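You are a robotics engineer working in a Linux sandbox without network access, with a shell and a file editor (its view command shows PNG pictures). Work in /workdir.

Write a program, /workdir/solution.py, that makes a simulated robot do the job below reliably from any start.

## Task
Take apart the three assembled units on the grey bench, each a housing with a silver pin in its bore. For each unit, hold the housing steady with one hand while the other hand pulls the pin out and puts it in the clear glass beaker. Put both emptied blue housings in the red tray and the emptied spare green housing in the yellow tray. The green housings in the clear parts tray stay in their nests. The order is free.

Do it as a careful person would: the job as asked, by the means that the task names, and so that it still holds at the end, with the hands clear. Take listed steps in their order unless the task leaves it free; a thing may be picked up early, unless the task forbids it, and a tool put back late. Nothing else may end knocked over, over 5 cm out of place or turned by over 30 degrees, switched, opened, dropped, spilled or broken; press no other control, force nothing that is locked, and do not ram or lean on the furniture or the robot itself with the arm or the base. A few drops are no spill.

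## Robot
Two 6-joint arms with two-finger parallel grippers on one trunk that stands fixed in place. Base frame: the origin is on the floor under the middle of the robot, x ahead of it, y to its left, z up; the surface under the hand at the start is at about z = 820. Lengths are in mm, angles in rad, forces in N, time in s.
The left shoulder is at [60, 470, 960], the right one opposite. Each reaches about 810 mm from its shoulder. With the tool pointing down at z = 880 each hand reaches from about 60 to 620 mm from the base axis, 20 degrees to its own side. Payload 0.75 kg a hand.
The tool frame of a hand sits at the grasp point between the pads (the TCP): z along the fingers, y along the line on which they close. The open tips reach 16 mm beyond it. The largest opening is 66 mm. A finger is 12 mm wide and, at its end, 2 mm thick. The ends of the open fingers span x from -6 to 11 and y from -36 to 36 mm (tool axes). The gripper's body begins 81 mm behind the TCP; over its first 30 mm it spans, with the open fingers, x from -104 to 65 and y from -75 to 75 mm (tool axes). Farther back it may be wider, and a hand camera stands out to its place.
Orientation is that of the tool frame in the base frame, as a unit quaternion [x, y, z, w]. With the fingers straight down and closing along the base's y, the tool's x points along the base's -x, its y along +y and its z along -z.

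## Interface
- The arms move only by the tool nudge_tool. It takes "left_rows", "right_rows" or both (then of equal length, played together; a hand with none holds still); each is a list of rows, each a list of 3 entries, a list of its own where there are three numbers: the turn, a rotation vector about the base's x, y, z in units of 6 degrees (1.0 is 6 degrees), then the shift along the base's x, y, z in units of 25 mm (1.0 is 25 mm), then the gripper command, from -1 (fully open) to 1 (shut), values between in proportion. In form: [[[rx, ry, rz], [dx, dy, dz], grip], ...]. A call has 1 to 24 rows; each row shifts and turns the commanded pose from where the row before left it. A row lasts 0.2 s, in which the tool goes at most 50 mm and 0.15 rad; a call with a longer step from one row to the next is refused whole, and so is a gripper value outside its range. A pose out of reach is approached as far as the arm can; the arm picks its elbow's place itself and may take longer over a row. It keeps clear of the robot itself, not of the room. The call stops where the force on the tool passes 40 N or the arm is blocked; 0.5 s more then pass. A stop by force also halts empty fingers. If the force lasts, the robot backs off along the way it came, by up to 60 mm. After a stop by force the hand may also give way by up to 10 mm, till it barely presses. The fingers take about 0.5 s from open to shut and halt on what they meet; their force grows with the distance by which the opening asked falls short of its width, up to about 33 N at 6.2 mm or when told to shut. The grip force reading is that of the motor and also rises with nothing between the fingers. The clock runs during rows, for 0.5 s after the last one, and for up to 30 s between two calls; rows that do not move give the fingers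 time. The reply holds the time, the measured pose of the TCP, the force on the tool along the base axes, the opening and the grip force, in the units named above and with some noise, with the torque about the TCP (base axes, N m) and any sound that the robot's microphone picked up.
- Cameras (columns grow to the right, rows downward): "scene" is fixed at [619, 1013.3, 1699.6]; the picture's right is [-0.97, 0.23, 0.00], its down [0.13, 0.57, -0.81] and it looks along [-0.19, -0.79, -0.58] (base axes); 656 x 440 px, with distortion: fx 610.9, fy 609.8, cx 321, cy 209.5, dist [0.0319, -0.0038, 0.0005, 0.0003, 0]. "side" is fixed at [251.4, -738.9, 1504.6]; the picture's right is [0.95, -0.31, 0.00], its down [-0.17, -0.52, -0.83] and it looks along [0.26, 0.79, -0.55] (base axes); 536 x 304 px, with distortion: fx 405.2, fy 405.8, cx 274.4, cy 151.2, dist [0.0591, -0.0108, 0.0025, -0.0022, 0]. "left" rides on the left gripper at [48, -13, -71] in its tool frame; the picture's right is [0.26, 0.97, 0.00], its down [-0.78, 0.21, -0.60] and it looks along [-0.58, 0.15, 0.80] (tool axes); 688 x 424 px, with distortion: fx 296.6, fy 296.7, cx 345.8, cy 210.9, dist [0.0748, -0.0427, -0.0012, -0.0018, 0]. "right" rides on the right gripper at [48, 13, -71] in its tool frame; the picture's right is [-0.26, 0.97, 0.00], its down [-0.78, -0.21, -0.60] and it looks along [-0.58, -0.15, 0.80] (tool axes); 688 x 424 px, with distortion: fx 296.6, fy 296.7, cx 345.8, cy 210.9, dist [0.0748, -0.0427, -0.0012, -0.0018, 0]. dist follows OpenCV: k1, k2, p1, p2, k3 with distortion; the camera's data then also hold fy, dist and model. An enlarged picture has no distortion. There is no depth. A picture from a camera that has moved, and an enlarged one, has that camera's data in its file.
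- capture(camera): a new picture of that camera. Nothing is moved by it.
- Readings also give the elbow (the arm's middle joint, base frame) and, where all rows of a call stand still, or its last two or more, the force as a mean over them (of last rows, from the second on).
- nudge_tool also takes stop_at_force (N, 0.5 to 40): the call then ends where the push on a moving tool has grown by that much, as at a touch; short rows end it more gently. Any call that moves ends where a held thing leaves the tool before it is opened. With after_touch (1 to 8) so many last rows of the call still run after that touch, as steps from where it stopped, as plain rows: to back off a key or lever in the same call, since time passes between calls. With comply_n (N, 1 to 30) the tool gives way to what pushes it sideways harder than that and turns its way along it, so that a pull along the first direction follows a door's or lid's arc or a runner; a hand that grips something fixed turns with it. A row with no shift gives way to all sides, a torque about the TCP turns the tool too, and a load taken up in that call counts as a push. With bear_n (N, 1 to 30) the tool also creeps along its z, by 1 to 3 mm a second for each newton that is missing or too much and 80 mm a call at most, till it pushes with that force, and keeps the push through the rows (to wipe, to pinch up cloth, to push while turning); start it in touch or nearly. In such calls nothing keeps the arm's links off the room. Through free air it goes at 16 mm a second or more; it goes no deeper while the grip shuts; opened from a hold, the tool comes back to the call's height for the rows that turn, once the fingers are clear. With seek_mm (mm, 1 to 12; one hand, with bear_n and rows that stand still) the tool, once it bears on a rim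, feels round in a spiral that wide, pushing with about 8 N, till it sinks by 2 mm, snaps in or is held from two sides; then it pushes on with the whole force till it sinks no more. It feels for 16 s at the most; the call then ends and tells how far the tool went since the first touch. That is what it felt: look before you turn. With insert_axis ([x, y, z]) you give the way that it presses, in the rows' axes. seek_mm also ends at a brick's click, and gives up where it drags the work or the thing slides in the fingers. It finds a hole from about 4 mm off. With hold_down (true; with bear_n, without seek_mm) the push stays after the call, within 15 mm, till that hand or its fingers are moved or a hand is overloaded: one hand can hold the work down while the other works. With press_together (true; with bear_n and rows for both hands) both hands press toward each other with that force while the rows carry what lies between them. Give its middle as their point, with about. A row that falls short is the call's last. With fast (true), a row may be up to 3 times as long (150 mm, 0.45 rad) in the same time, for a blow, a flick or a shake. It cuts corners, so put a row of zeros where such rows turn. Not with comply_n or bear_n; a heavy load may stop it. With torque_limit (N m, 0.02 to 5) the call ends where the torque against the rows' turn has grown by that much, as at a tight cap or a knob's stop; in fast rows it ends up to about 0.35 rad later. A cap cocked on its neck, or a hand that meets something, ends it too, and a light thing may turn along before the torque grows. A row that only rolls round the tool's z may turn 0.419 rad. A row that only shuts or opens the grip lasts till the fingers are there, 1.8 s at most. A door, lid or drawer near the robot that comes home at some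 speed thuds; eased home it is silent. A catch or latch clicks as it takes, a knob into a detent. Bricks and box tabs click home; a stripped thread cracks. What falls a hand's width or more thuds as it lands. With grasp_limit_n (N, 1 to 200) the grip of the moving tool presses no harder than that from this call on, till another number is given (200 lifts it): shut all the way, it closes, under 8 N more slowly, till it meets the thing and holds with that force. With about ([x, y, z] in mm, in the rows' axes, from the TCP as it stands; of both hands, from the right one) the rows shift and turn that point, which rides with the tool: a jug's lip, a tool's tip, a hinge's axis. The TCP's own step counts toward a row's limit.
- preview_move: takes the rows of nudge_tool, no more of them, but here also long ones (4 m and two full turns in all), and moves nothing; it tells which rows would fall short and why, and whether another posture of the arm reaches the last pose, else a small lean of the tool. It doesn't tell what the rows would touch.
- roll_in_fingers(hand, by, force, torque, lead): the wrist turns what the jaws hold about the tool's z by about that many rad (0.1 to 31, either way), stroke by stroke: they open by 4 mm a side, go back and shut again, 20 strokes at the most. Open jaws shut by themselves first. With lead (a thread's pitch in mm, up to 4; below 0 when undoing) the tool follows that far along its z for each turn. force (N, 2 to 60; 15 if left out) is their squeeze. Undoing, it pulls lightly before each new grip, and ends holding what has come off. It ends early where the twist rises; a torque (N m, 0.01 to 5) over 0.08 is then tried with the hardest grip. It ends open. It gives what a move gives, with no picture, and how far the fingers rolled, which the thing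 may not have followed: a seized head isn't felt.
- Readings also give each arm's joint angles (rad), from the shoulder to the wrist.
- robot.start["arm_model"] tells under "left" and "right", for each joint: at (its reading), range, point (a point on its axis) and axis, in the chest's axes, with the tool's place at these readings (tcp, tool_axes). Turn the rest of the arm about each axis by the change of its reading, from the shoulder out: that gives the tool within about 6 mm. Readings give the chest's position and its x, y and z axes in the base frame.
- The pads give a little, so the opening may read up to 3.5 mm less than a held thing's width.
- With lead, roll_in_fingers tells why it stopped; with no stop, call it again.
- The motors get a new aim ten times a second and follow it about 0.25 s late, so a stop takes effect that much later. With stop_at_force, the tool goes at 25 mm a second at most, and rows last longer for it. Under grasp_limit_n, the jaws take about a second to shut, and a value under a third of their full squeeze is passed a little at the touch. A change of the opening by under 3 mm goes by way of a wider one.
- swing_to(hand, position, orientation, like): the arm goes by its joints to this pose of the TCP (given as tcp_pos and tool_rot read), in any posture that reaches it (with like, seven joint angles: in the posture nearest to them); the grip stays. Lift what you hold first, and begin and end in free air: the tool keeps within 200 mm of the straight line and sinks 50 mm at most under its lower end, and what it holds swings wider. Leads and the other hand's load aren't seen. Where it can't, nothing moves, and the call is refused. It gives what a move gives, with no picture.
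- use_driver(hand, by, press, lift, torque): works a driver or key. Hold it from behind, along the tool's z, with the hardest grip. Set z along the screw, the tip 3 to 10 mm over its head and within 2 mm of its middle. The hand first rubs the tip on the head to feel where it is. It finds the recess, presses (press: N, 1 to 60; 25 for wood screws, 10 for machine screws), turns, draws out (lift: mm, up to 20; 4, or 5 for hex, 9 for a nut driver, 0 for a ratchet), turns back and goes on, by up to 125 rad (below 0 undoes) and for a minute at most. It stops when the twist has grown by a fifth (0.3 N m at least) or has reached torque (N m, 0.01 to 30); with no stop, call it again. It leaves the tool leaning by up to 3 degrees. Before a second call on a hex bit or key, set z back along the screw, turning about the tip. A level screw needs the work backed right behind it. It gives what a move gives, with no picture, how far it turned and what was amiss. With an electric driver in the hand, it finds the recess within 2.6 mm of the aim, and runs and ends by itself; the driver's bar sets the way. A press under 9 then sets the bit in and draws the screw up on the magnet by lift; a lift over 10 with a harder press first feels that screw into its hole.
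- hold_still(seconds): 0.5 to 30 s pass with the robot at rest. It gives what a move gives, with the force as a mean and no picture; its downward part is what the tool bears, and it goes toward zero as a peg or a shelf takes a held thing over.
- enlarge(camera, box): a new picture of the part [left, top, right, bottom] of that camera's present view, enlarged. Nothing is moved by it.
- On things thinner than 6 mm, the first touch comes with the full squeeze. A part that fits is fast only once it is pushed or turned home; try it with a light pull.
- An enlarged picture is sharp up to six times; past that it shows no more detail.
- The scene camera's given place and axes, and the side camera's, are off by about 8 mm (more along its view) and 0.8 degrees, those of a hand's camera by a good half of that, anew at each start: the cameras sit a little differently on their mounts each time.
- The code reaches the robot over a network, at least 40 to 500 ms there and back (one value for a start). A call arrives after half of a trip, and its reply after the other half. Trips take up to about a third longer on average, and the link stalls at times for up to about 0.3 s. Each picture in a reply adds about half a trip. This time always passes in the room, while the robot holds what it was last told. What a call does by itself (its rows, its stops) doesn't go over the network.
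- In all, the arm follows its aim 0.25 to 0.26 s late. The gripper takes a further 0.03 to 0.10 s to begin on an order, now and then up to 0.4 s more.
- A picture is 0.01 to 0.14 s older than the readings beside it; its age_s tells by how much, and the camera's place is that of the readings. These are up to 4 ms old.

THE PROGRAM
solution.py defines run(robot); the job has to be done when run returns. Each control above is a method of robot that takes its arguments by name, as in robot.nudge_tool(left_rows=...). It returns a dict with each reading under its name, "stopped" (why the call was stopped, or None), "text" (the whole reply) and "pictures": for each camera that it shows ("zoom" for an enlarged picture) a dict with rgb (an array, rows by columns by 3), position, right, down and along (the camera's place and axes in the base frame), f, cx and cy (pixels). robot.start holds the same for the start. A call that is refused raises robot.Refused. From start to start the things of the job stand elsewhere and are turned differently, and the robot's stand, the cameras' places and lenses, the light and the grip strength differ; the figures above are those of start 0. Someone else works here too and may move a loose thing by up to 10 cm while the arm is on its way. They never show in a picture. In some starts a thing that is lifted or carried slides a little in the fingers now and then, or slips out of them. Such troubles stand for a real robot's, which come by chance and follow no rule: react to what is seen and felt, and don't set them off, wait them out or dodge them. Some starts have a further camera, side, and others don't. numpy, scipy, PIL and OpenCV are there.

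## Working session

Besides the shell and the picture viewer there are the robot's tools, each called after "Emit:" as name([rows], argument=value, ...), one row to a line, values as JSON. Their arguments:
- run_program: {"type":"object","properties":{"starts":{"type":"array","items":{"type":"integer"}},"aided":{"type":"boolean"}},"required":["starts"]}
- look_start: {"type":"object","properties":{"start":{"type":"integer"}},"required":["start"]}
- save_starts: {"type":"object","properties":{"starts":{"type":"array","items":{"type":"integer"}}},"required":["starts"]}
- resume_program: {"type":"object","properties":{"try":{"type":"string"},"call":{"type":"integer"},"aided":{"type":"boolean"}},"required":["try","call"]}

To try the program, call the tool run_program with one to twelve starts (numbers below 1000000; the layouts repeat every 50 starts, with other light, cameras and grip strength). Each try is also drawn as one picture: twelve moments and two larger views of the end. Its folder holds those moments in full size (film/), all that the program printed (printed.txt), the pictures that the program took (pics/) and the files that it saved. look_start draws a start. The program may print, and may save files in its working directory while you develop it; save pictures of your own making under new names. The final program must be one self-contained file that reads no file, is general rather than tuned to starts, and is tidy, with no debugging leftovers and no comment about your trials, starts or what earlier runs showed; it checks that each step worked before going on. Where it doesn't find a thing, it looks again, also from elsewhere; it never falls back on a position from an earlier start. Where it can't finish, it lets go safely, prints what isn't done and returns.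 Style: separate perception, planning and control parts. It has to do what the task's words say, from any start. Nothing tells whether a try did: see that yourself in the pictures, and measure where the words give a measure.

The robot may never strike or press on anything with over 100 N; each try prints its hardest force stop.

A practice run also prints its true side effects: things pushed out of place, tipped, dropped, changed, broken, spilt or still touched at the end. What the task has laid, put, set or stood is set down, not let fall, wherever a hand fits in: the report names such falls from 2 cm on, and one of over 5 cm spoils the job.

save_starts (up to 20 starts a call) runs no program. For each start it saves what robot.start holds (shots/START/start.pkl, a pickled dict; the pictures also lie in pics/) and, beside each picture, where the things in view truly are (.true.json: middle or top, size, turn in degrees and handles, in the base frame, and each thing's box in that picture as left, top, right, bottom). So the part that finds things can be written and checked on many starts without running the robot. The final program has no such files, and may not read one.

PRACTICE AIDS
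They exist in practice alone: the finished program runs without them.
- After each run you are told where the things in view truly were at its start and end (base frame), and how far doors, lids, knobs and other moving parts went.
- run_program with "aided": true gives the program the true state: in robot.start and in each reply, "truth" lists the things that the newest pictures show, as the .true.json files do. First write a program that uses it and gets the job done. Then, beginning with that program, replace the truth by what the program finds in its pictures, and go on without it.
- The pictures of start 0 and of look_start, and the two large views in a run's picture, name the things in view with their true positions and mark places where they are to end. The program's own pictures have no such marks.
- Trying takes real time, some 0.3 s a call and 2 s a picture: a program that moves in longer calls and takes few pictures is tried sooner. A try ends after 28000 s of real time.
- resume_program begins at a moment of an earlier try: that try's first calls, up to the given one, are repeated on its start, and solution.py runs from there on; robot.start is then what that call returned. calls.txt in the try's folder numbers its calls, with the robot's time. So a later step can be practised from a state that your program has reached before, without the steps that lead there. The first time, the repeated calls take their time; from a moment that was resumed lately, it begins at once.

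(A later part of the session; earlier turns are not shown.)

```bash
cd /workdir; ls; wc -l src/*; cat src/a_head.py src/b_perc.py
```

```text
dev
lay.py
pics
runs
shots
solution.py
src
start0
  241 src/a_head.py
  294 src/b_perc.py
   89 src/c_glass.py
  351 src/d_world.py
  536 src/e_plan.py
  166 src/f_drive.py
  299 src/g_task.py
   89 src/z_dev.py
 2065 total
"""Take apart three pin-and-housing units with two arms.

One hand holds a housing by its flange while the other draws the pin and stands it in the
beaker; the emptied housing then goes to the tray for its colour. Lengths are in mm and angles
in degrees. The world frame is the robot's base frame with the bench top at z = BENCH.
"""
import functools
import itertools
from dataclasses import dataclass

import cv2
import numpy as np
from scipy import ndimage
from scipy.spatial import ConvexHull, cKDTree
from scipy.spatial.transform import Rotation

# ======================================================================================
# Dimensions and geometry
# ======================================================================================

BENCH = 820.0
UP = np.array([0.0, 0.0, 1.0])
WORK_AREA = ((220.0, 810.0), (-400.0, 400.0))
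TWO_HANDED_REACH = 640.0  # no unit stands farther ahead than this

FLANGE_LENGTH, FLANGE_WIDTH, FLANGE_HEIGHT = 58.0, 48.0, 4.7
BOSS_RADIUS = {"blue": 18.1, "green": 20.0}
BOSS_HEIGHT = {"blue": 23.0, "green": 20.0}
BORE_RADIUS = 13.8
PIN_RADIUS = 12.5
PIN_LENGTH = {"blue": 57.0, "green": 48.0}
TRAY_WIDTH, TRAY_LENGTH, TRAY_HEIGHT, TRAY_FLOOR, TRAY_TAPER = 125.0, 190.0, 35.0, 3.0, 5.5
TRAY_FOR = {"blue": "red", "green": "yellow"}
HOW_MANY = {"red": 1, "yellow": 1, "blue": 2, "green": 1}
BEAKER_RIM, BEAKER_HEIGHT, BEAKER_BORE, BEAKER_SPOUT = 34.6, 94.0, 33.0, 40.0
BEAKER_FLOOR, BEAKER_RING = 3.5, 24.0

SIDES = {"left": 1, "right": -1}
UPPER_ARM, FOREARM, WRIST_TO_TOOL = 305.9, 300.0, 200.0
FULL_OPENING = 66.0
TIPS = np.array([3.7, 0.0, 16.4])  # midway between the fingers' ends, in the tool frame
PADS = np.array([3.7, 0.0, 11.0])  # where round things are gripped


class Setback(Exception):
    """A step did not work, or cannot be done as things stand."""


def turn(vector):
    """The rotation matrix of a rotation vector."""
    return cv2.Rodrigues(np.radians(np.asarray(vector, float)))[0]


def turn_between(start, end):
    """The rotation vector, in world axes, that takes one orientation to another."""
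    return Rotation.from_matrix(end @ start.T).as_rotvec(degrees=True)


def wrap(angle, period=360.0):
    return (angle + period / 2) % period - period / 2


def bearing(vector):
    return float(np.degrees(np.arctan2(vector[1], vector[0])))


def along(heading):
    return np.array([np.cos(np.radians(heading)), np.sin(np.radians(heading)), 0.0])


def length(vector):
    return float(np.linalg.norm(vector))


@dataclass(frozen=True, eq=False)
class Pose:
    """A rigid placement: origin p, axes in the columns of R."""
    p: np.ndarray
    R: np.ndarray

    def place(self, points):
        return np.asarray(points) @ self.R.T + self.p

    def local(self, points):
        return (np.asarray(points) - self.p) @ self.R

    def __matmul__(self, other):
        return Pose(self.place(other.p), self.R @ other.R)

    def inverse(self):
        return Pose(-self.p @ self.R, self.R.T)

    def shifted(self, by):
        return Pose(self.p + by, self.R)

    def turned(self, by, pivot):
        rotation = turn(by)
        return Pose(pivot + rotation @ (self.p - pivot), rotation @ self.R)

    def varied(self, change):
        """Turned about its origin by change[:3] and shifted by change[3:]."""
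        return Pose(self.p + change[3:], turn(change[:3]) @ self.R)

    def change_to(self, other):
        return np.r_[turn_between(self.R, other.R), other.p - self.p]

    @property
    def yaw(self):
        return bearing(self.R[:, 0])


def standing(x, y, yaw=0.0, z=BENCH):
    return Pose(np.array([x, y, z], float), turn([0, 0, yaw]))


def circle(radius, z=0.0, count=28):
    angles = np.arange(count) * 2 * np.pi / count
    return np.c_[radius * np.cos(angles), radius * np.sin(angles), np.full(count, z)]


def cylinder(radius, low, high):
    return np.vstack([circle(radius * 1.003, low), circle(radius * 1.003, high)])


def rounded_rectangle(size_x, size_y, radius, z):
    corners = []
    for quarter, (sx, sy) in enumerate(((1, 1), (-1, 1), (-1, -1), (1, -1))):
        angles = np.linspace(0, np.pi / 2, 5) + quarter * np.pi / 2
        corners.append(np.c_[sx * (size_x / 2 - radius) + radius * np.cos(angles),
                             sy * (size_y / 2 - radius) + radius * np.sin(angles), np.full(5, z)])
    return np.vstack(corners)


def rectangle_gap(points, size_x, size_y, radius):
    over = np.abs(points[:, :2]) - [size_x / 2 - radius, size_y / 2 - radius]
    return np.hypot(*np.maximum(over, 0).T) + np.minimum(over.max(1), 0) - radius


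def box(xs, ys, zs):
    return np.array(list(itertools.product(xs, ys, zs)), float)


def solid_parts(colour):
    """The convex parts of the housing or tray of this colour, in its own frame."""
    if colour in TRAY_FOR:
        flange = [rounded_rectangle(FLANGE_LENGTH, FLANGE_WIDTH, 8, z) for z in (0, FLANGE_HEIGHT)]
        return [np.vstack(flange), cylinder(BOSS_RADIUS[colour], FLANGE_HEIGHT, BOSS_HEIGHT[colour])]
    foot = rounded_rectangle(TRAY_WIDTH - 2 * TRAY_TAPER, TRAY_LENGTH - 2 * TRAY_TAPER, 14, 0)
    rim = [rounded_rectangle(TRAY_WIDTH, TRAY_LENGTH, 12, z) for z in (TRAY_HEIGHT - 1, TRAY_HEIGHT)]
    return [np.vstack([np.linspace(ring, np.roll(ring, 1, 0), 4)[:3].reshape(-1, 3) for ring in [foot] + rim])]


SOLIDS = {colour: solid_parts(colour) for colour in HOW_MANY}
PIN_SOLID = {colour: cylinder(PIN_RADIUS, 0, PIN_LENGTH[colour]) for colour in TRAY_FOR}


def finger_parts(sign):
    """The convex parts of a shut finger in the tool frame: its blade and its root."""
    end, middle = (TIPS[2], (-1.3, 8.7), (0, 1.7)), (-30, (-18, 19), (4, 24))
    root, foot = (-48, (-26, 30), (6, 26)), (-72, (-17, 23), (6, 26))
    return [np.vstack([box(xs, sign * np.array(ys), [z]) for z, xs, ys in sections])
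            for sections in ((end, middle), (middle, root, foot))]


def body_parts(side):
    """The convex parts of a hand behind its fingers, with its cameras, in the tool frame."""
    camera = ((-36, -113), (-36, -132), (-68, -135), (-106, -121), (-106, -114), (-96, -93), (-55, -110))
    return [box((-17, 23), (-75, 75), (-70, -96)),
            np.vstack([box((-22, 26), (-75, 75), (-93, -98)), box((-30, 36), (-30, 30), (-93, -98))]),
            box((-38, 16), (-20, 20), (-82, -135)),
            box((-22, 22), (-28, 28), (-130, -215)),
            box((20, 65), np.array([-11, 11]) - 15 * side, (-67, -89)),
            np.vstack([box([x], (-22, 22), [z]) for x, z in camera])]


class Linkage:
    """An arm's kinematics. A posture is (waist, shoulder, elbow, forearm roll, pitch, tool roll),
    all zero with the arm straight up."""

    def __init__(self, shoulder):
        self.shoulder = np.asarray(shoulder, float)

    def forearm(self, posture):
        """The frame at the elbow whose z runs to the wrist."""
        waist = turn([0, 0, posture[0]])
        elbow = self.shoulder + waist @ turn([0, posture[1], 0])[:, 2] * UPPER_ARM
        return Pose(elbow, waist @ turn([0, posture[1] + posture[2], 0]))

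    def tool(self, posture):
        forearm = self.forearm(posture)
        axes = forearm.R @ turn([0, 0, posture[3]]) @ turn([0, posture[4], 0]) @ turn([0, 0, posture[5]])
        return Pose(forearm.place(FOREARM * UP) + axes[:, 2] * WRIST_TO_TOOL, axes)

    def posture(self, tool):
        """The posture with the elbow up and a positive pitch; a straight arm if out of reach."""
        wrist = tool.p - tool.R[:, 2] * WRIST_TO_TOOL - self.shoulder
        cosine = (wrist @ wrist - UPPER_ARM ** 2 - FOREARM ** 2) / (2 * UPPER_ARM * FOREARM)
        elbow = np.arccos(np.clip(cosine, -1, 1))
        shoulder = (np.arctan2(np.hypot(*wrist[:2]), wrist[2])
                    - np.arctan2(FOREARM * np.sin(elbow), UPPER_ARM + FOREARM * np.cos(elbow)))
        arm = [bearing(wrist), np.degrees(shoulder), np.degrees(elbow)]
        rest = self.forearm(arm).R.T @ tool.R
        pitch = np.degrees(np.arccos(np.clip(rest[2, 2], -1, 1)))
        return np.array(arm + [bearing(rest[:, 2]), pitch, bearing(rest[2] * [-1, 1, 1])])

    def levers(self, posture):
        """The lever (m) by which the arm's weight, in units of the hand's, turns each joint."""
        forearm, tool = self.forearm(posture), self.tool(posture)
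        elbow, wrist, hand = (point - self.shoulder for point in
                              (forearm.p, forearm.place(FOREARM * UP), tool.place(-100 * UP)))
        axes = [forearm.R[:, 1], forearm.R[:, 1], forearm.R[:, 2], forearm.R @ along(posture[3] + 90)]
        spans = [hand + 0.1 * wrist + 0.35 * elbow, hand + 0.1 * wrist - 1.1 * elbow, hand - wrist, hand - wrist]
        return np.r_[0, (axes * np.cross(UP, spans)).sum(1) / 1000, 0]


def slopes(function, x):
    """A function's value and Jacobian."""
    value = function(x)
    return value, np.array([function(x + 1e-3 * step) - value for step in np.eye(len(x))]).T / 1e-3


def robust_weights(misfit, scale):
    """Neighbouring points of an outline are not independent, so they count as 30 at most."""
    return min(1, 30 / len(misfit)) / max(1, scale / 4) ** 2 / (1 + (misfit / scale) ** 2)


def solve(residuals, spread, scales, start=None, rounds=5):
    """Robust least squares with a zero-mean Gaussian prior; residuals are in units of their noise."""
    prior = 1 / np.asarray(spread, float) ** 2
    x = np.zeros(len(prior)) if start is None else np.array(start, float)
    for scale in scales:
        for _ in range(rounds):
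            misfit, jacobian = slopes(residuals, x)
            weighted = jacobian.T * robust_weights(misfit, scale)
            step = np.linalg.solve(np.diag(prior) + weighted @ jacobian, -prior * x - weighted @ misfit)
            x += step
            if np.abs(step).max() < 0.02 * scale:
                break
    return x


# ======================================================================================
# Perception: pictures
# ======================================================================================

NEAREST = 12.0  # what is closer to a camera's plane than this is out of its field
GRAIN = {"housing": 0.17, "tray": 0.5, "beaker": 0.35}  # how closely outlines keep to their models


class View:
    """A white-balanced picture, its lens, and the camera model that tells where it was taken."""

    def __init__(self, picture, camera):
        self.camera = camera
        self.posture = None  # of the arm that carries the camera
        self.image = white_balanced(picture["rgb"])
        self.size = np.array(self.image.shape[1::-1])
        self.f = picture["f"]
        self.lens = np.array([[self.f, 0, picture["cx"]],
                              [0, picture.get("fy", self.f), picture["cy"]], [0, 0, 1.0]])
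        self.distortion = np.array(picture.get("dist", np.zeros(5)), float)
        axes = np.array([picture["right"], picture["down"], picture["along"]], float).T
        self.stated = Pose(np.array(picture["position"], float), Rotation.from_matrix(axes).as_matrix())
        self.brightness = self.image.max(2)
        black = (self.brightness < 88) & (self.brightness - self.image.min(2) < 8 + 0.15 * self.brightness)
        self.hidden = self.nearly_hidden = np.zeros(black.shape, bool)
        self.hide(ndimage.binary_opening(black, np.ones((7, 7))))  # the robot is nearly black

    def hide(self, mask):
        self.hidden = self.hidden | mask
        self.nearly_hidden = ndimage.binary_dilation(self.hidden, iterations=4)

    def covered_by(self, parts):
        """The mask of convex parts that are given in the camera's frame."""
        mask = np.zeros(self.hidden.shape, np.uint8)
        for part in parts:
            edges = np.linspace(part[:, None], part[None], 7).reshape(-1, 3) if len(part) < 30 else part
            outline = silhouette(edges) * np.diag(self.lens)[:2] + self.lens[:2, 2]
            cv2.fillConvexPoly(mask, np.round(outline).astype(np.int32), 1)
        return mask > 0

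    @property
    def pose(self):
        return self.camera.viewpoint(self, self.camera.errors)

    def pixels(self, points, pose=None):
        """Where world points appear; those behind the camera or far outside its field at -1e4."""
        local = (pose or self.pose).local(points)
        flat = local[..., :2] / np.maximum(local[..., 2:], 1e-3)
        x, y = flat[..., 0], flat[..., 1]
        square = x * x + y * y
        k1, k2, p1, p2, k3 = self.distortion
        radial = 1 + square * (k1 + square * (k2 + square * k3))
        bent = np.stack([x * radial + 2 * p1 * x * y + p2 * (square + 2 * x * x),
                         y * radial + p1 * (square + 2 * y * y) + 2 * p2 * x * y], -1)
        return np.where(square[..., None] < 2.2, bent * np.diag(self.lens)[:2] + self.lens[:2, 2], -1e4)

    def flatten(self, pixels):
        """Pixels as undistorted coordinates on the plane one unit before the camera."""
        pixels = np.asarray(pixels, float).reshape(-1, 1, 2)
        return cv2.undistortPoints(pixels, self.lens, self.distortion).reshape(-1, 2)

    def on_level(self, pixel, z):
        """Where the ray of a pixel meets the level z."""
        pose = self.pose
        ray = pose.R @ np.r_[self.flatten(pixel)[0], 1.0]
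        return pose.p + ray * (z - pose.p[2]) / min(ray[2], -1e-3)

    def scale_at(self, point):
        """Pixels per mm at a world point."""
        return self.f / max(self.pose.local(point)[2], 1.0)

    def shows(self, pixels):
        """Which of these pixels lie in the picture and are not hidden by the robot or its load."""
        inside = ((pixels > 1) & (pixels < self.size - 2)).all(-1)
        return inside & (sample(self.nearly_hidden, pixels) < 0.5)


def white_balanced(rgb):
    """The picture scaled so that its grey parts, mostly the bench, are (150, 150, 150)."""
    image = np.asarray(rgb, np.float32)
    few = image[::4, ::4].reshape(-1, 3)
    high, low = few.max(1), few.min(1)
    grey = few[(high > 75) & (high < 240) & (high - low < 0.33 * high)]
    return image * (150 / np.median(grey, 0)) if len(grey) > 100 else image


def sample(picture, pixels):
    """Bilinear values of a one-channel picture; zero outside it."""
    return ndimage.map_coordinates(picture, [pixels[..., 1], pixels[..., 0]], np.float32, order=1)


def colour_score(image, colour):
    """Positive on things of this colour; it passes zero at their edge."""
    red, green, blue = np.moveaxis(image, -1, 0)
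    if colour == "blue":
        return blue - 1.3 * np.maximum(red, green) - 8
    if colour == "green":
        return np.minimum(green - 1.45 * red - 12, 3 * (green - blue) + 10)
    if colour == "red":
        return red - 1.5 * np.maximum(green, blue) - 8
    return np.minimum(red, 1.15 * green) - 1.6 * blue - 8


def edge_of(mask, score):
    """The sub-pixel points on the mask's border at which the score passes zero."""
    points = []
    for dy, dx in ((1, 0), (0, 1)):
        height, width = mask.shape[0] - dy, mask.shape[1] - dx
        first, second = score[:height, :width], score[dy:, dx:]
        y, x = np.nonzero((mask[:height, :width] != mask[dy:, dx:]) & (first * second < 0))
        share = first[y, x] / (first[y, x] - second[y, x])
        points.append(np.c_[x + dx * share, y + dy * share])
    return np.vstack(points)


def thinned(points, count):
    return points[np.linspace(0, len(points) - 1, min(count, len(points))).astype(int)]


def convex_outline(flat):
    return flat[cv2.convexHull((flat * 1000).astype(np.float32), returnPoints=False).ravel()]


def silhouette(points):
    """The convex outline of points in a camera's frame, on the plane one unit before it."""
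    points = points[points[:, 2] > min(NEAREST, np.median(points[:, 2]))]
    return convex_outline(points[:, :2] / np.maximum(points[:, 2:], 1.0))


def outside_by(outline, points):
    """The signed distance of points from a convex outline."""
    edges = np.roll(outline, -1, 0) - outline
    normals = edges[:, ::-1] * [1, -1] / np.maximum(np.hypot(*edges.T), 1e-12)[:, None]
    return (points @ normals.T - (normals * outline).sum(1)).max(1)


@dataclass(eq=False)
class Blob:
    middle: np.ndarray
    area: int
    edge: np.ndarray  # flattened, without the stretches that the robot or the border cuts


def find_blobs(view, colour):
    score = colour_score(view.image, colour)
    labels, _ = ndimage.label(ndimage.binary_closing(score > 0) | (score > 0))
    blobs = []
    for label, window in enumerate(ndimage.find_objects(labels), 1):
        window = tuple(slice(max(0, span.start - 2), span.stop + 2) for span in window)
        mask = labels[window] == label
        if mask.sum() < 60:
            continue
        corner = np.array([window[1].start, window[0].start])
        framed = np.pad(mask, 1)
        framed[0] = corner[1] == 0  # a hole that the picture's top cuts is still a hole
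        mask = ndimage.binary_fill_holes(framed)[1:-1, 1:-1]
        edge = edge_of(mask, score[window]) + corner
        edge = edge[view.shows(edge)]
        if len(edge) >= 24:
            blobs.append(Blob(np.argwhere(mask).mean(0)[::-1] + corner, int(mask.sum()), view.flatten(edge)))
    return blobs


class Sighting:
    """The pose at which the silhouette of some convex parts fits edge points of one view.

    Points that an occluder, a convex part given in the same frame, may explain are left out.
    """

    def __init__(self, view, parts, edge, pose, occluder=None, grain=GRAIN["housing"]):
        self.view, self.parts, self.occluder, self.pose = view, parts, occluder, pose
        self.camera = view.pose
        self.edge = self.used = thinned(edge, 160)
        self.distance = length(pose.p - self.camera.p)
        self.noise = max(0.4 / view.f, grain / self.distance)
        self.swell = 0.0  # blur makes a whole outline a little too wide or too narrow

    def misfit(self, pose, swell):
        relative = self.camera.inverse() @ pose
        gaps = [outside_by(silhouette(relative.place(part)), self.used) for part in self.parts]
        return np.min(gaps, 0) / self.noise - swell

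    def gaps(self):
        """How far each edge point lies outside the outline, in mm."""
        return self.misfit(self.pose, self.swell) * self.noise * self.distance

    def refine(self, spread, errors, rounds=5):
        """Fit within the spread of (turn, shift), allowing for each of these errors (mm) in turn.

        While the error is large, only the outermost points count: labels and shadows leave edges inside.
        """
        start, change = self.pose, np.zeros(7)
        outermost = outside_by(convex_outline(self.edge), self.edge) > -1.5 / self.distance
        for error in errors:
            usable = outermost | (error == 0)
            if self.occluder is not None:
                outline = silhouette(self.camera.local(self.pose.place(self.occluder)))
                usable &= outside_by(outline, self.edge) > 3 * self.noise
            self.used = self.edge[usable] if usable.sum() > 12 else self.edge
            scale = max(1.5, error / self.distance / self.noise)
            change = solve(lambda x: self.misfit(start.varied(x[1:]), x[0]), np.r_[1.0, spread],
                           [scale], change, rounds)
            self.pose, self.swell = start.varied(change[1:]), change[0]
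        return self

    @property
    def agreement(self):
        """The share of the edge that lies on the outline."""
        return float(np.mean(np.abs(self.misfit(self.pose, self.swell)) < 2.5))

    @property
    def spill(self):
        """The share of the edge that lies outside the outline, which no shadow or label explains."""
        return float(np.mean(self.misfit(self.pose, self.swell) > 4))

    @property
    def coverage(self):
        """The share of the whole outline that the edge confirms."""
        outline = silhouette(self.camera.local(self.pose.place(np.vstack(self.parts))))
        offsets = self.used[np.abs(self.misfit(self.pose, self.swell)) < 2.5] - outline.mean(0)
        offsets = offsets @ np.linalg.inv(np.linalg.cholesky(np.cov(outline.T) + 1e-12 * np.eye(2))).T
        sectors = np.bincount(np.floor(np.arctan2(*offsets.T) / np.pi * 8).astype(int) % 16, minlength=16)
        return float(np.mean(sectors >= 2))

    @property
    def convincing(self):
        return self.coverage > 0.5 and self.agreement > 0.5 and self.spill < 0.15

    def as_measurement(self):
        """(W, b) such that W @ change + b is the fit's whitened misfit for a change of the pose."""
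        misfit, jacobian = slopes(lambda x: self.misfit(self.pose.varied(x[1:]), x[0]),
                                  np.r_[self.swell, np.zeros(6)])
        rows = np.c_[jacobian, misfit] * np.sqrt(robust_weights(misfit, 1.5))[:, None]
        triangle = np.linalg.qr(np.vstack([rows, np.r_[1.0, np.zeros(6), self.swell]]), "r")
        return triangle[1:7, 1:7], triangle[1:7, 7]


def fit_blob(view, blob, colour, occluder, spread, level=BENCH):
    """The best fit of an upright housing or tray to a blob, whatever its place and yaw."""
    size = 20 if colour in TRAY_FOR else 60
    x, y, _ = view.on_level(blob.middle, level + size / 2.5)
    fits = [Sighting(view, SOLIDS[colour], blob.edge, standing(x, y, yaw, level), occluder)
            .refine([1e-3, 1e-3, 90, 150, 150, 1e-3], (size, size / 5), rounds=3) for yaw in (0, 45, 90, 135)]
    best = min(fits, key=lambda fit: np.log1p(np.abs(fit.misfit(fit.pose, fit.swell)) / 3).mean())
    return best.refine([spread[0], spread[1], 90, 150, 150, spread[5]], (size / 5, size / 15, 0))


# ---- The hand cameras' true place on the hands, from the fingers in their pictures ----

def finger_end(sign):
    """The last 35 mm of a fully open finger, in the tool frame."""
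    half = FULL_OPENING / 2
    return np.vstack([box((-1.3, 8.7), sign * (half + np.array([0, 1.65])), [TIPS[2]]),
                      box((-13.2, 16.1), sign * (half + np.array([3.1, 15.9])), [TIPS[2] - 35])])


def fit_mount(views, nominal):
    """The camera's pose in the tool frame, and how well it fits, from views with open fingers.

    The fingers stay put while the background changes, so the brightest of several views shows them
    on a light ground.
    """
    view = views[0]
    score = 95 - np.max([other.brightness for other in views], 0)
    labels, _ = ndimage.label(ndimage.binary_opening(score > 0, iterations=2))
    large = np.bincount(labels.ravel()) > 6000
    large[0] = False
    mask = ndimage.binary_dilation(large[labels], iterations=3) & (score > 0)
    edge = edge_of(ndimage.binary_fill_holes(mask), score)
    fingers, tips = [], []
    for sign in (-1, 1):
        end, root = view.pixels(finger_end(sign).reshape(2, 4, 3).mean(1), nominal)
        near = edge[np.linalg.norm(edge - end, axis=1) < 80]
        if len(near) < 40:
            return nominal, 0.0
        tip = near[np.argmax(near @ (end - root))]
        tips.append((finger_end(sign)[:4].mean(0), tip))
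        fingers.append((finger_end(sign),
                        view.flatten(thinned(edge[np.linalg.norm(edge - tip, axis=1) < 90], 150))))

    def tip_misfit(change):
        return np.concatenate([view.pixels(point, nominal.varied(change)) - tip for point, tip in tips]) / 4

    def misfit(change):
        camera = nominal.varied(change)
        return np.concatenate([outside_by(silhouette(camera.local(finger)), points)
                               for finger, points in fingers]) * view.f / 0.3

    spread = [0.3] * 3 + [3.5] * 3
    change = solve(tip_misfit, spread, (10,))
    change = solve(misfit, spread, (20, 6, 2), change, rounds=8)
    return nominal.varied(change), float(np.mean(np.abs(misfit(change)) < 2))
```

```bash
cd /workdir; cat src/c_glass.py src/d_world.py
```

```text
# ---- The beaker: its rim shows as a thin dark ring ----

RIM = circle(BEAKER_RIM, BEAKER_HEIGHT, 72)


def ridge(inner, middle, outer):
    """How much darker a spot is than both of its neighbours, as a share of their brightness."""
    ground = np.minimum(inner, outer)
    return np.where(np.minimum(ground, middle) > 0, np.clip((ground - middle) / (ground + 15), -0.1, None), 0)


def ring_scores(view, xs, ys, z, radii, contrast):
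    """A contrast between rings of these radii, averaged round each place of a level 1 mm grid."""
    border = int(max(radii)) + 2
    wide = [np.arange(axis[0] - border, axis[-1] + border + 0.5) for axis in (xs, ys)]
    plane = np.stack(np.meshgrid(*wide, [z], indexing="ij"), -1)[:, :, 0]
    level = sample(view.brightness * ~view.hidden, view.pixels(plane))

    def ring_point(radius, heading):
        x, y = np.round(border + radius * along(heading)[:2]).astype(int)
        return level[x:x + len(xs), y:y + len(ys)]

    return np.mean([np.minimum(contrast(*(ring_point(radius, heading) for radius in radii)), 0.3)
                    for heading in range(0, 360, 9)], 0)


def best_rim_place(views, x_range, y_range):
    """The place that the views together take for the beaker's, and the strength of their vote."""
    xs, ys = np.arange(*x_range), np.arange(*y_range)
    slack = 1 if len(views) == 1 else 7
    scores = [ring_scores(view, xs, ys, BENCH + BEAKER_HEIGHT, BEAKER_RIM + np.array([-4, 0, 4]), ridge)
              for view in views]
    votes = sum(ndimage.maximum_filter(score, slack) for score in scores)
    row, column = np.unravel_index(np.argmax(ndimage.uniform_filter(votes, slack)), votes.shape)
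    return standing(xs[row], ys[column]), float(votes[row, column])


def sight_rim(view, pose, reach, spread):
    """Fit the rim to a dark ring within reach of where this pose puts it; None if there is too little."""
    camera, middle = view.pose, pose.place(BEAKER_HEIGHT * UP)
    scale, (ray, distance) = view.scale_at(middle), (middle - camera.p, length(middle - camera.p))
    on_rim = view.pixels(pose.place(RIM))
    if np.mean(view.shows(on_rim)) < 0.75 or -ray[2] < 0.3 * distance:
        return None
    grey = ndimage.gaussian_filter(view.brightness, max(0.3, 0.6 * scale)) * ~view.hidden
    tangent = np.roll(on_rim, -1, 0) - np.roll(on_rim, 1, 0)
    across = tangent[:, ::-1] * [1, -1] / np.maximum(np.linalg.norm(tangent, axis=1), 1e-6)[:, None]

    def darkness(pixels, normals):
        return ridge(*(sample(grey, pixels + side * (2.6 * scale + 1) * normals) for side in (-1, 0, 1)))

    steps = np.arange(-reach, reach + 0.1, 1.0)
    sideways = np.stack(np.meshgrid(steps, steps), -1).reshape(-1, 2) @ camera.R[:, :2].T
    depths = np.arange(-3, 4) * 0.025
    shifts = np.vstack([sideways + depth * ray for depth in depths if abs(depth) * distance <= reach])
    votes = np.minimum(darkness(view.pixels(pose.place(RIM[::2]) + shifts[:, None]), across[::2]), 0.3).mean(1)
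    pose = pose.shifted(shifts[np.argmax(votes)])

    lines = view.pixels(pose.place(RIM))[:, None] + np.linspace(-1, 1, 31)[:, None] * (2 * scale + 1) * across[:, None]
    dark = darkness(lines, across[:, None])
    rows, darkest = np.arange(len(RIM)), np.argmax(dark, 1)
    points = lines[rows, darkest]
    found = (dark[rows, darkest] > 0.14) & (darkest % 30 != 0) & view.shows(points)
    enough = 0.45 * view.shows(on_rim).sum()
    if found.sum() < enough:
        return None
    sighting = Sighting(view, [RIM], view.flatten(points[found]), pose, grain=GRAIN["beaker"]).refine(spread, (1.5, 0))
    return sighting if sighting.agreement * found.sum() >= 0.9 * enough else None


def find_pin_top(view, middle, expected, taken):
    """The top of a standing pin, a light disc on the level of `middle` and within the beaker's bore.

    The disc nearest to the expected offset is preferred; those at the taken points are passed over.
    """
    def lighter(face, chamfer, outside):
        return np.clip((np.maximum(face, chamfer) - outside) / (outside + 15), -0.1, 0.2)

    steps = np.arange(-23.0, 24)
    offsets = np.stack(np.meshgrid(steps, steps, indexing="ij"), -1)
    scores = ring_scores(view, middle[0] + steps, middle[1] + steps, middle[2], (10, 11.5, 14.5), lighter)
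    scores[np.linalg.norm(offsets, axis=2) > 23] = 0
    for point in taken:
        same = view.on_level(view.pixels(point), middle[2]) - middle
        scores[np.linalg.norm(offsets - same[:2], axis=2) < 9] = 0
    best = np.unravel_index(np.argmax(scores - 0.002 * np.linalg.norm(offsets - expected, axis=2)), scores.shape)
    return middle + np.r_[offsets[best], 0] if scores[best] > 0.1 else None


# ======================================================================================
# Perception: the scene and the robot's own errors, estimated together
# ======================================================================================

FIXED_CAMERA_DOUBT = np.array([0.8] * 3 + [10.0] * 3)
JOINT_DOUBT = np.array([1.0, 1.0, 1.3, 3.0, 2.5, 3.0])
STAND_DOUBT = np.array([3.0] * 3)
SLACK_DOUBT = np.array([0.3] * 3 + [1.2] * 3)
ANYWHERE = np.array([0.3, 0.3, 60.0, 100.0, 100.0, 0.7])
NUDGED = np.array([1.0, 1.0, 3.0, 3.0, 3.0, 1.2])
JOLTED = np.array([0.0, 0.0, 0.0, 8.0, 8.0, 0.0])
SHAPE_DOUBT = {"housing": np.array([0.4] * 3 + [0.3] * 3), "beaker": np.array([0.5] * 3 + [0.8] * 3),
               "tray": np.array([0.5] * 3 + [1.5] * 3)}


class FixedCamera:
    def __init__(self, picture):
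        self.errors = np.zeros(6)
        self.overview = View(picture, self)

    @staticmethod
    def viewpoint(view, errors):
        return view.stated.varied(errors)


class Arm:
    """An arm as it truly is. Its errors are six joint offsets, a shift of its stand, and a slack
    at the tool that holds only near the present posture."""

    def __init__(self, name, shoulder):
        self.name, self.side = name, SIDES[name]
        self.linkage = Linkage(shoulder)
        self.errors = np.zeros(15)
        self.posture = None  # as read
        self.mount = None  # the camera in the tool frame
        self.opening = FULL_OPENING
        self.load = None

    def pose_at(self, posture, errors=None):
        errors = self.errors if errors is None else errors
        return self.linkage.tool(posture + errors[:6]).shifted(errors[6:9]).varied(errors[9:])

    def posture_for(self, pose):
        return self.linkage.posture(pose.varied(-self.errors[9:]).shifted(-self.errors[6:9])) - self.errors[:6]

    @property
    def pose(self):
        return self.pose_at(self.posture)

    def viewpoint(self, view, errors):
        return self.pose_at(view.posture, errors) @ self.mount

    def hide_fingers(self, view):
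        """The fingers mirror the colours round them, so their dark tone alone does not mark them."""
        view.hide(view.covered_by([self.mount.local(part + [0, sign * self.opening / 2, 0])
                                   for sign in (-1, 1) for part in finger_parts(sign)]))

    def hide_load(self, view):
        mask = view.covered_by([self.mount.local(self.load.grip.place(part)) for part in self.load.parts])
        view.hide(ndimage.binary_dilation(mask, iterations=4))


class Thing:
    """A housing or tray, named by its colour, or the beaker."""

    def __init__(self, kind, pose):
        self.kind, self.base, self.errors = kind, pose, np.zeros(6)
        self.sort = "housing" if kind in TRAY_FOR else "beaker" if kind == "beaker" else "tray"
        self.with_pin = kind in TRAY_FOR
        self.carried = False
        self.seen_in = None  # the last view that agreed with it
        self.measured_in = None  # the last one that showed enough to measure it

    def __str__(self):
        return self.kind if self.kind == self.sort else f"{self.kind} {self.sort}"

    @property
    def pose(self):
        return self.base.varied(self.errors)

    @property
    def footing(self):
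        """Its pose without the estimate's tilt."""
        pose = self.pose
        return standing(*pose.p[:2], pose.yaw, pose.p[2])

    @property
    def occluder(self):
        return PIN_SOLID[self.kind] if self.with_pin else None

    def covers(self, view, points, margin):
        """Which of a view's flattened points lie within a margin (mm) of this thing's outline."""
        corners = view.pose.local(self.pose.place(np.vstack(SOLIDS[self.kind])))
        corners = corners[corners[:, 2] > NEAREST]
        if len(corners) < 30:
            return np.zeros(len(points), bool)
        return outside_by(silhouette(corners), points) < margin / corners[:, 2].mean()


@dataclass(eq=False)
class Load:
    """What a hand carries, at `grip` in its tool frame: a housing, or else the pin of one of this colour."""
    colour: str
    grip: Pose
    housing: Thing = None

    @property
    def parts(self):
        return SOLIDS[self.colour] if self.housing else [PIN_SOLID[self.colour]]

    @property
    def width(self):
        return 2 * (BOSS_RADIUS[self.colour] if self.housing else PIN_RADIUS)


@dataclass(eq=False)
class DroppedPin:
    """A pin in the beaker, at an offset from its axis."""
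    colour: str
    offset: np.ndarray
    hidden: bool = False  # its top did not show when it was last looked for


class Estimator:
    """A Kalman filter over the errors of cameras, arms and things."""

    def __init__(self):
        self.slots = {}
        self.covariance = np.zeros((0, 0))

    def enrol(self, owner, spread):
        self.slots[owner] = len(self.covariance) + np.arange(len(spread))
        self.covariance = np.pad(self.covariance, (0, len(spread)))
        self.loosen(owner, spread)

    def loosen(self, owner, spread, keep=1.0):
        """Keep only a share of what is known of an owner's errors, and add this spread."""
        slot, keep = self.slots[owner], keep * np.ones(len(spread))
        owner.errors *= keep
        self.covariance[slot] *= keep[:, None]
        self.covariance[:, slot] *= keep
        self.covariance[slot, slot] += np.square(spread)

    def linked(self, view, thing):
        """The slots and errors that bear on a view of a thing, and the relative pose they give."""
        camera, split = view.camera, len(view.camera.errors)

        def relative(errors):
            return camera.viewpoint(view, errors[:split]).inverse() @ thing.base.varied(errors[split:])

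        return np.r_[self.slots[camera], self.slots[thing]], np.r_[camera.errors, thing.errors], relative

    def doubt(self, view, thing):
        """The spread of a thing's turn and shift as it should appear in a view."""
        slots, errors, relative = self.linked(view, thing)
        camera, expected = view.pose, thing.pose
        _, jacobian = slopes(lambda x: expected.change_to(camera @ relative(x)), errors)
        return np.sqrt(np.diag(jacobian @ self.covariance[np.ix_(slots, slots)] @ jacobian.T))

    def update(self, thing, sighting, gate=25.0):
        """Take a sighting in, unless it contradicts what is known."""
        slots, prior, relative = self.linked(sighting.view, thing)
        weights, offset = sighting.as_measurement()
        shape = weights * SHAPE_DOUBT[thing.sort]
        errors = prior
        for _ in range(3):
            misfit, jacobian = slopes(
                lambda x: weights @ sighting.pose.change_to(sighting.camera @ relative(x)) + offset, errors)
            surprise = jacobian @ (errors - prior) - misfit
            cross = self.covariance[:, slots] @ jacobian.T
            trust = np.linalg.inv(jacobian @ cross[slots] + shape @ shape.T + np.eye(6))
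            change = cross @ trust @ surprise
            errors = prior + change[slots]
        if surprise @ trust @ surprise > gate:
            return False
        for owner, slot in self.slots.items():
            owner.errors += change[slot]
        self.covariance -= cross @ trust @ cross.T
        thing.seen_in = thing.measured_in = sighting.view
        return True


class World:
    """What is known of the robot and of the things of the job."""

    def __init__(self, start):
        self.estimator = Estimator()
        self.things = []
        self.dropped = []  # the pins in the beaker
        self.row = None  # the middle of the units as they stood at first
        self.cameras = {name: FixedCamera(picture) for name, picture in start["pictures"].items()
                        if name not in SIDES}
        self.arms = {name: Arm(name, np.add(start["chest position"], start["arm_model"][name]["point"][1]))
                     for name in SIDES}
        for camera in self.cameras.values():
            self.estimator.enrol(camera, FIXED_CAMERA_DOUBT)
        for arm in self.arms.values():
            self.estimator.enrol(arm, np.r_[JOINT_DOUBT, STAND_DOUBT, SLACK_DOUBT])

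    def all_of(self, *kinds):
        return [thing for thing in self.things if thing.kind in kinds]

    def the(self, kind):
        if not self.all_of(kind):
            raise Setback(f"the {Thing(kind, None)} was not found")
        return self.all_of(kind)[0]

    def missing(self):
        """The kinds of which too few have been found."""
        return [kind for kind, count in {**HOW_MANY, "beaker": 1}.items() if len(self.all_of(kind)) < count]

    def waiting(self):
        """The housings that are neither in a hand nor done with."""
        return [housing for housing in self.all_of(*TRAY_FOR) if not housing.carried and (
            housing.with_pin or not any(lies_in(housing, tray) for tray in self.all_of(TRAY_FOR[housing.kind])))]

    def other(self, arm):
        return next(other for other in self.arms.values() if other is not arm)

    def add(self, kind, pose):
        thing = Thing(kind, pose)
        self.things.append(thing)
        self.estimator.enrol(thing, ANYWHERE)
        return thing

    def put(self, thing, pose, spread):
        thing.base = pose
        self.estimator.loosen(thing, spread, keep=0.0)

    def arm_moved(self, arm, posture):
        """The slack measured in one posture fades with the distance from it."""
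        if arm.posture is not None:
            change = arm.linkage.tool(arm.posture).change_to(arm.linkage.tool(posture))
            keep = np.exp(-length(change[:3]) / 60 - length(change[3:]) / 400)
            self.estimator.loosen(arm, np.r_[np.zeros(9), SLACK_DOUBT * np.sqrt(1 - keep ** 2)],
                                  np.r_[np.ones(9), np.full(6, keep)])
        arm.posture = posture

    def observe(self, view):
        """Follow the things that a view shows, also those that are new or have been moved."""
        if view.camera in self.arms.values() and view.camera.load:
            view.camera.hide_load(view)
        blobs = {colour: find_blobs(view, colour) for colour in HOW_MANY}
        for colour in HOW_MANY:
            for thing in self.all_of(colour):
                if not thing.carried:
                    self.follow(view, thing, blobs[colour])
        for colour in HOW_MANY:
            for blob in sorted(blobs[colour], key=lambda blob: -blob.area):
                self.identify(view, blob, colour)
        for beaker in self.all_of("beaker"):
            self.follow_beaker(view, beaker)

    def follow(self, view, thing, blobs):
        """Fit a thing where it is expected; the blobs that it explains are taken off the list."""
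        doubt = self.estimator.doubt(view, thing)
        error = 2 * length(doubt[3:]) + 1
        own = [blob for blob in blobs if thing.covers(view, view.flatten(blob.middle), error)[0]]
        if not own:
            return
        edge = np.vstack([blob.edge for blob in own])
        for twin in self.all_of(thing.kind):  # the blobs of two like things may run together
            if twin is not thing and not twin.carried:
                edge = edge[~twin.covers(view, edge, error)]
        if len(edge) < 24:
            return
        sighting = Sighting(view, SOLIDS[thing.kind], edge, thing.pose, thing.occluder, GRAIN[thing.sort])
        sighting.refine(2 * doubt + 0.3, (error, error / 3, 0))
        if sighting.spill > 0.15:
            return
        if sighting.agreement > 0.35 and sighting.coverage > 0.2 and self.estimator.update(thing, sighting):
            thing.seen_in = view
        elif np.mean(Sighting(view, SOLIDS[thing.kind], edge, thing.pose).gaps() > error) < 0.03:
            thing.seen_in = view
        else:
            return
        blobs[:] = [blob for blob in blobs if blob not in own]

    def identify(self, view, blob, colour):
        """Take an unexplained blob for a thing that has been moved, or for one not seen before."""
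        place = view.on_level(blob.middle, BENCH + 10)
        is_housing = colour in TRAY_FOR
        full = FLANGE_LENGTH * FLANGE_WIDTH if is_housing else TRAY_WIDTH * TRAY_LENGTH
        if not in_work_area(place) or not 0.1 < blob.area / view.scale_at(place) ** 2 / full < 2.6:
            return
        unseen = [thing for thing in self.all_of(colour) if thing.seen_in is not view and not thing.carried]
        thing = min(unseen, key=lambda thing: length(thing.pose.p - place), default=None)
        is_new = len(self.all_of(colour)) < HOW_MANY[colour] and not (is_housing and place[0] > TWO_HANDED_REACH)
        if thing is None or length(thing.pose.p - place) > (65 if is_new else 150):
            if not is_new:
                return
            thing = None
        occluder = thing.occluder if thing else PIN_SOLID.get(colour)
        spread = 2 * self.estimator.doubt(view, thing) + 0.5 if thing else np.array([2, 2, 0, 0, 0, 15.0])
        sighting = fit_blob(view, blob, colour, occluder, spread)
        if not sighting.convincing:
            return
        thing = thing or self.add(colour, standing(*sighting.pose.p[:2], sighting.pose.yaw))
        if abs(wrap(sighting.pose.yaw - thing.pose.yaw)) > 90:
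            sighting.pose = sighting.pose @ standing(0, 0, 180, 0)
        self.accept(thing, sighting)

    def accept(self, thing, sighting):
        """Take in a trusted sighting; if it contradicts what is known, the thing has been moved."""
        if not self.estimator.update(thing, sighting):
            old, new = thing.footing, standing(*sighting.pose.p[:2], sighting.pose.yaw, thing.pose.p[2])
            for housing in self.all_of(*TRAY_FOR):
                if TRAY_FOR[housing.kind] == thing.kind and lies_in(housing, thing):
                    self.put(housing, new @ old.inverse() @ housing.footing, 3 * NUDGED)
            self.put(thing, new, ANYWHERE)
            self.estimator.update(thing, sighting, gate=60.0)

    def follow_beaker(self, view, beaker):
        doubt = self.estimator.doubt(view, beaker)
        reach = min(20, 2.5 * length(doubt[3:]) + 3)
        sighting = sight_rim(view, beaker.pose, reach, np.r_[2 * doubt[:2] + 0.3, 1e-3, 2 * doubt[3:] + 2])
        if sighting and not self.estimator.update(beaker, sighting) and sighting.coverage > 0.7:
            self.estimator.loosen(beaker, JOLTED)
            if view.camera in self.arms.values():
                self.estimator.loosen(view.camera, np.r_[np.zeros(9), 2 * SLACK_DOUBT])
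            self.estimator.update(beaker, sighting)

    def find_beaker(self, views):
        """Search the whole bench; views from several sides leave no room for a false match."""
        place, vote = best_rim_place(views, *WORK_AREA)
        if vote < 0.2:
            return
        beaker = (self.all_of("beaker") or [self.add("beaker", place)])[0]
        self.put(beaker, place, np.array([0.3, 0.3, 1e-3, 5, 5, 0.7]))
        for view in views:
            self.follow_beaker(view, beaker)

    def follow_dropped(self, view):
        """Find where the pins stand in the beaker, from a close view that has measured its rim."""
        beaker, taken = self.the("beaker").pose, []
        for pin in sorted(self.dropped, key=lambda pin: pin.hidden):
            top = find_pin_top(view, beaker.place((BEAKER_FLOOR + PIN_LENGTH[pin.colour]) * UP), pin.offset, taken)
            pin.hidden = top is None
            if not pin.hidden:
                pin.offset = (top - beaker.p)[:2]
                taken.append(top)


def in_work_area(point):
    return all(low < value < high for value, (low, high) in zip(point, WORK_AREA))


def lies_in(housing, tray):
    return rectangle_gap(tray.footing.local([housing.pose.p]), TRAY_WIDTH, TRAY_LENGTH, 12)[0] < -15
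```

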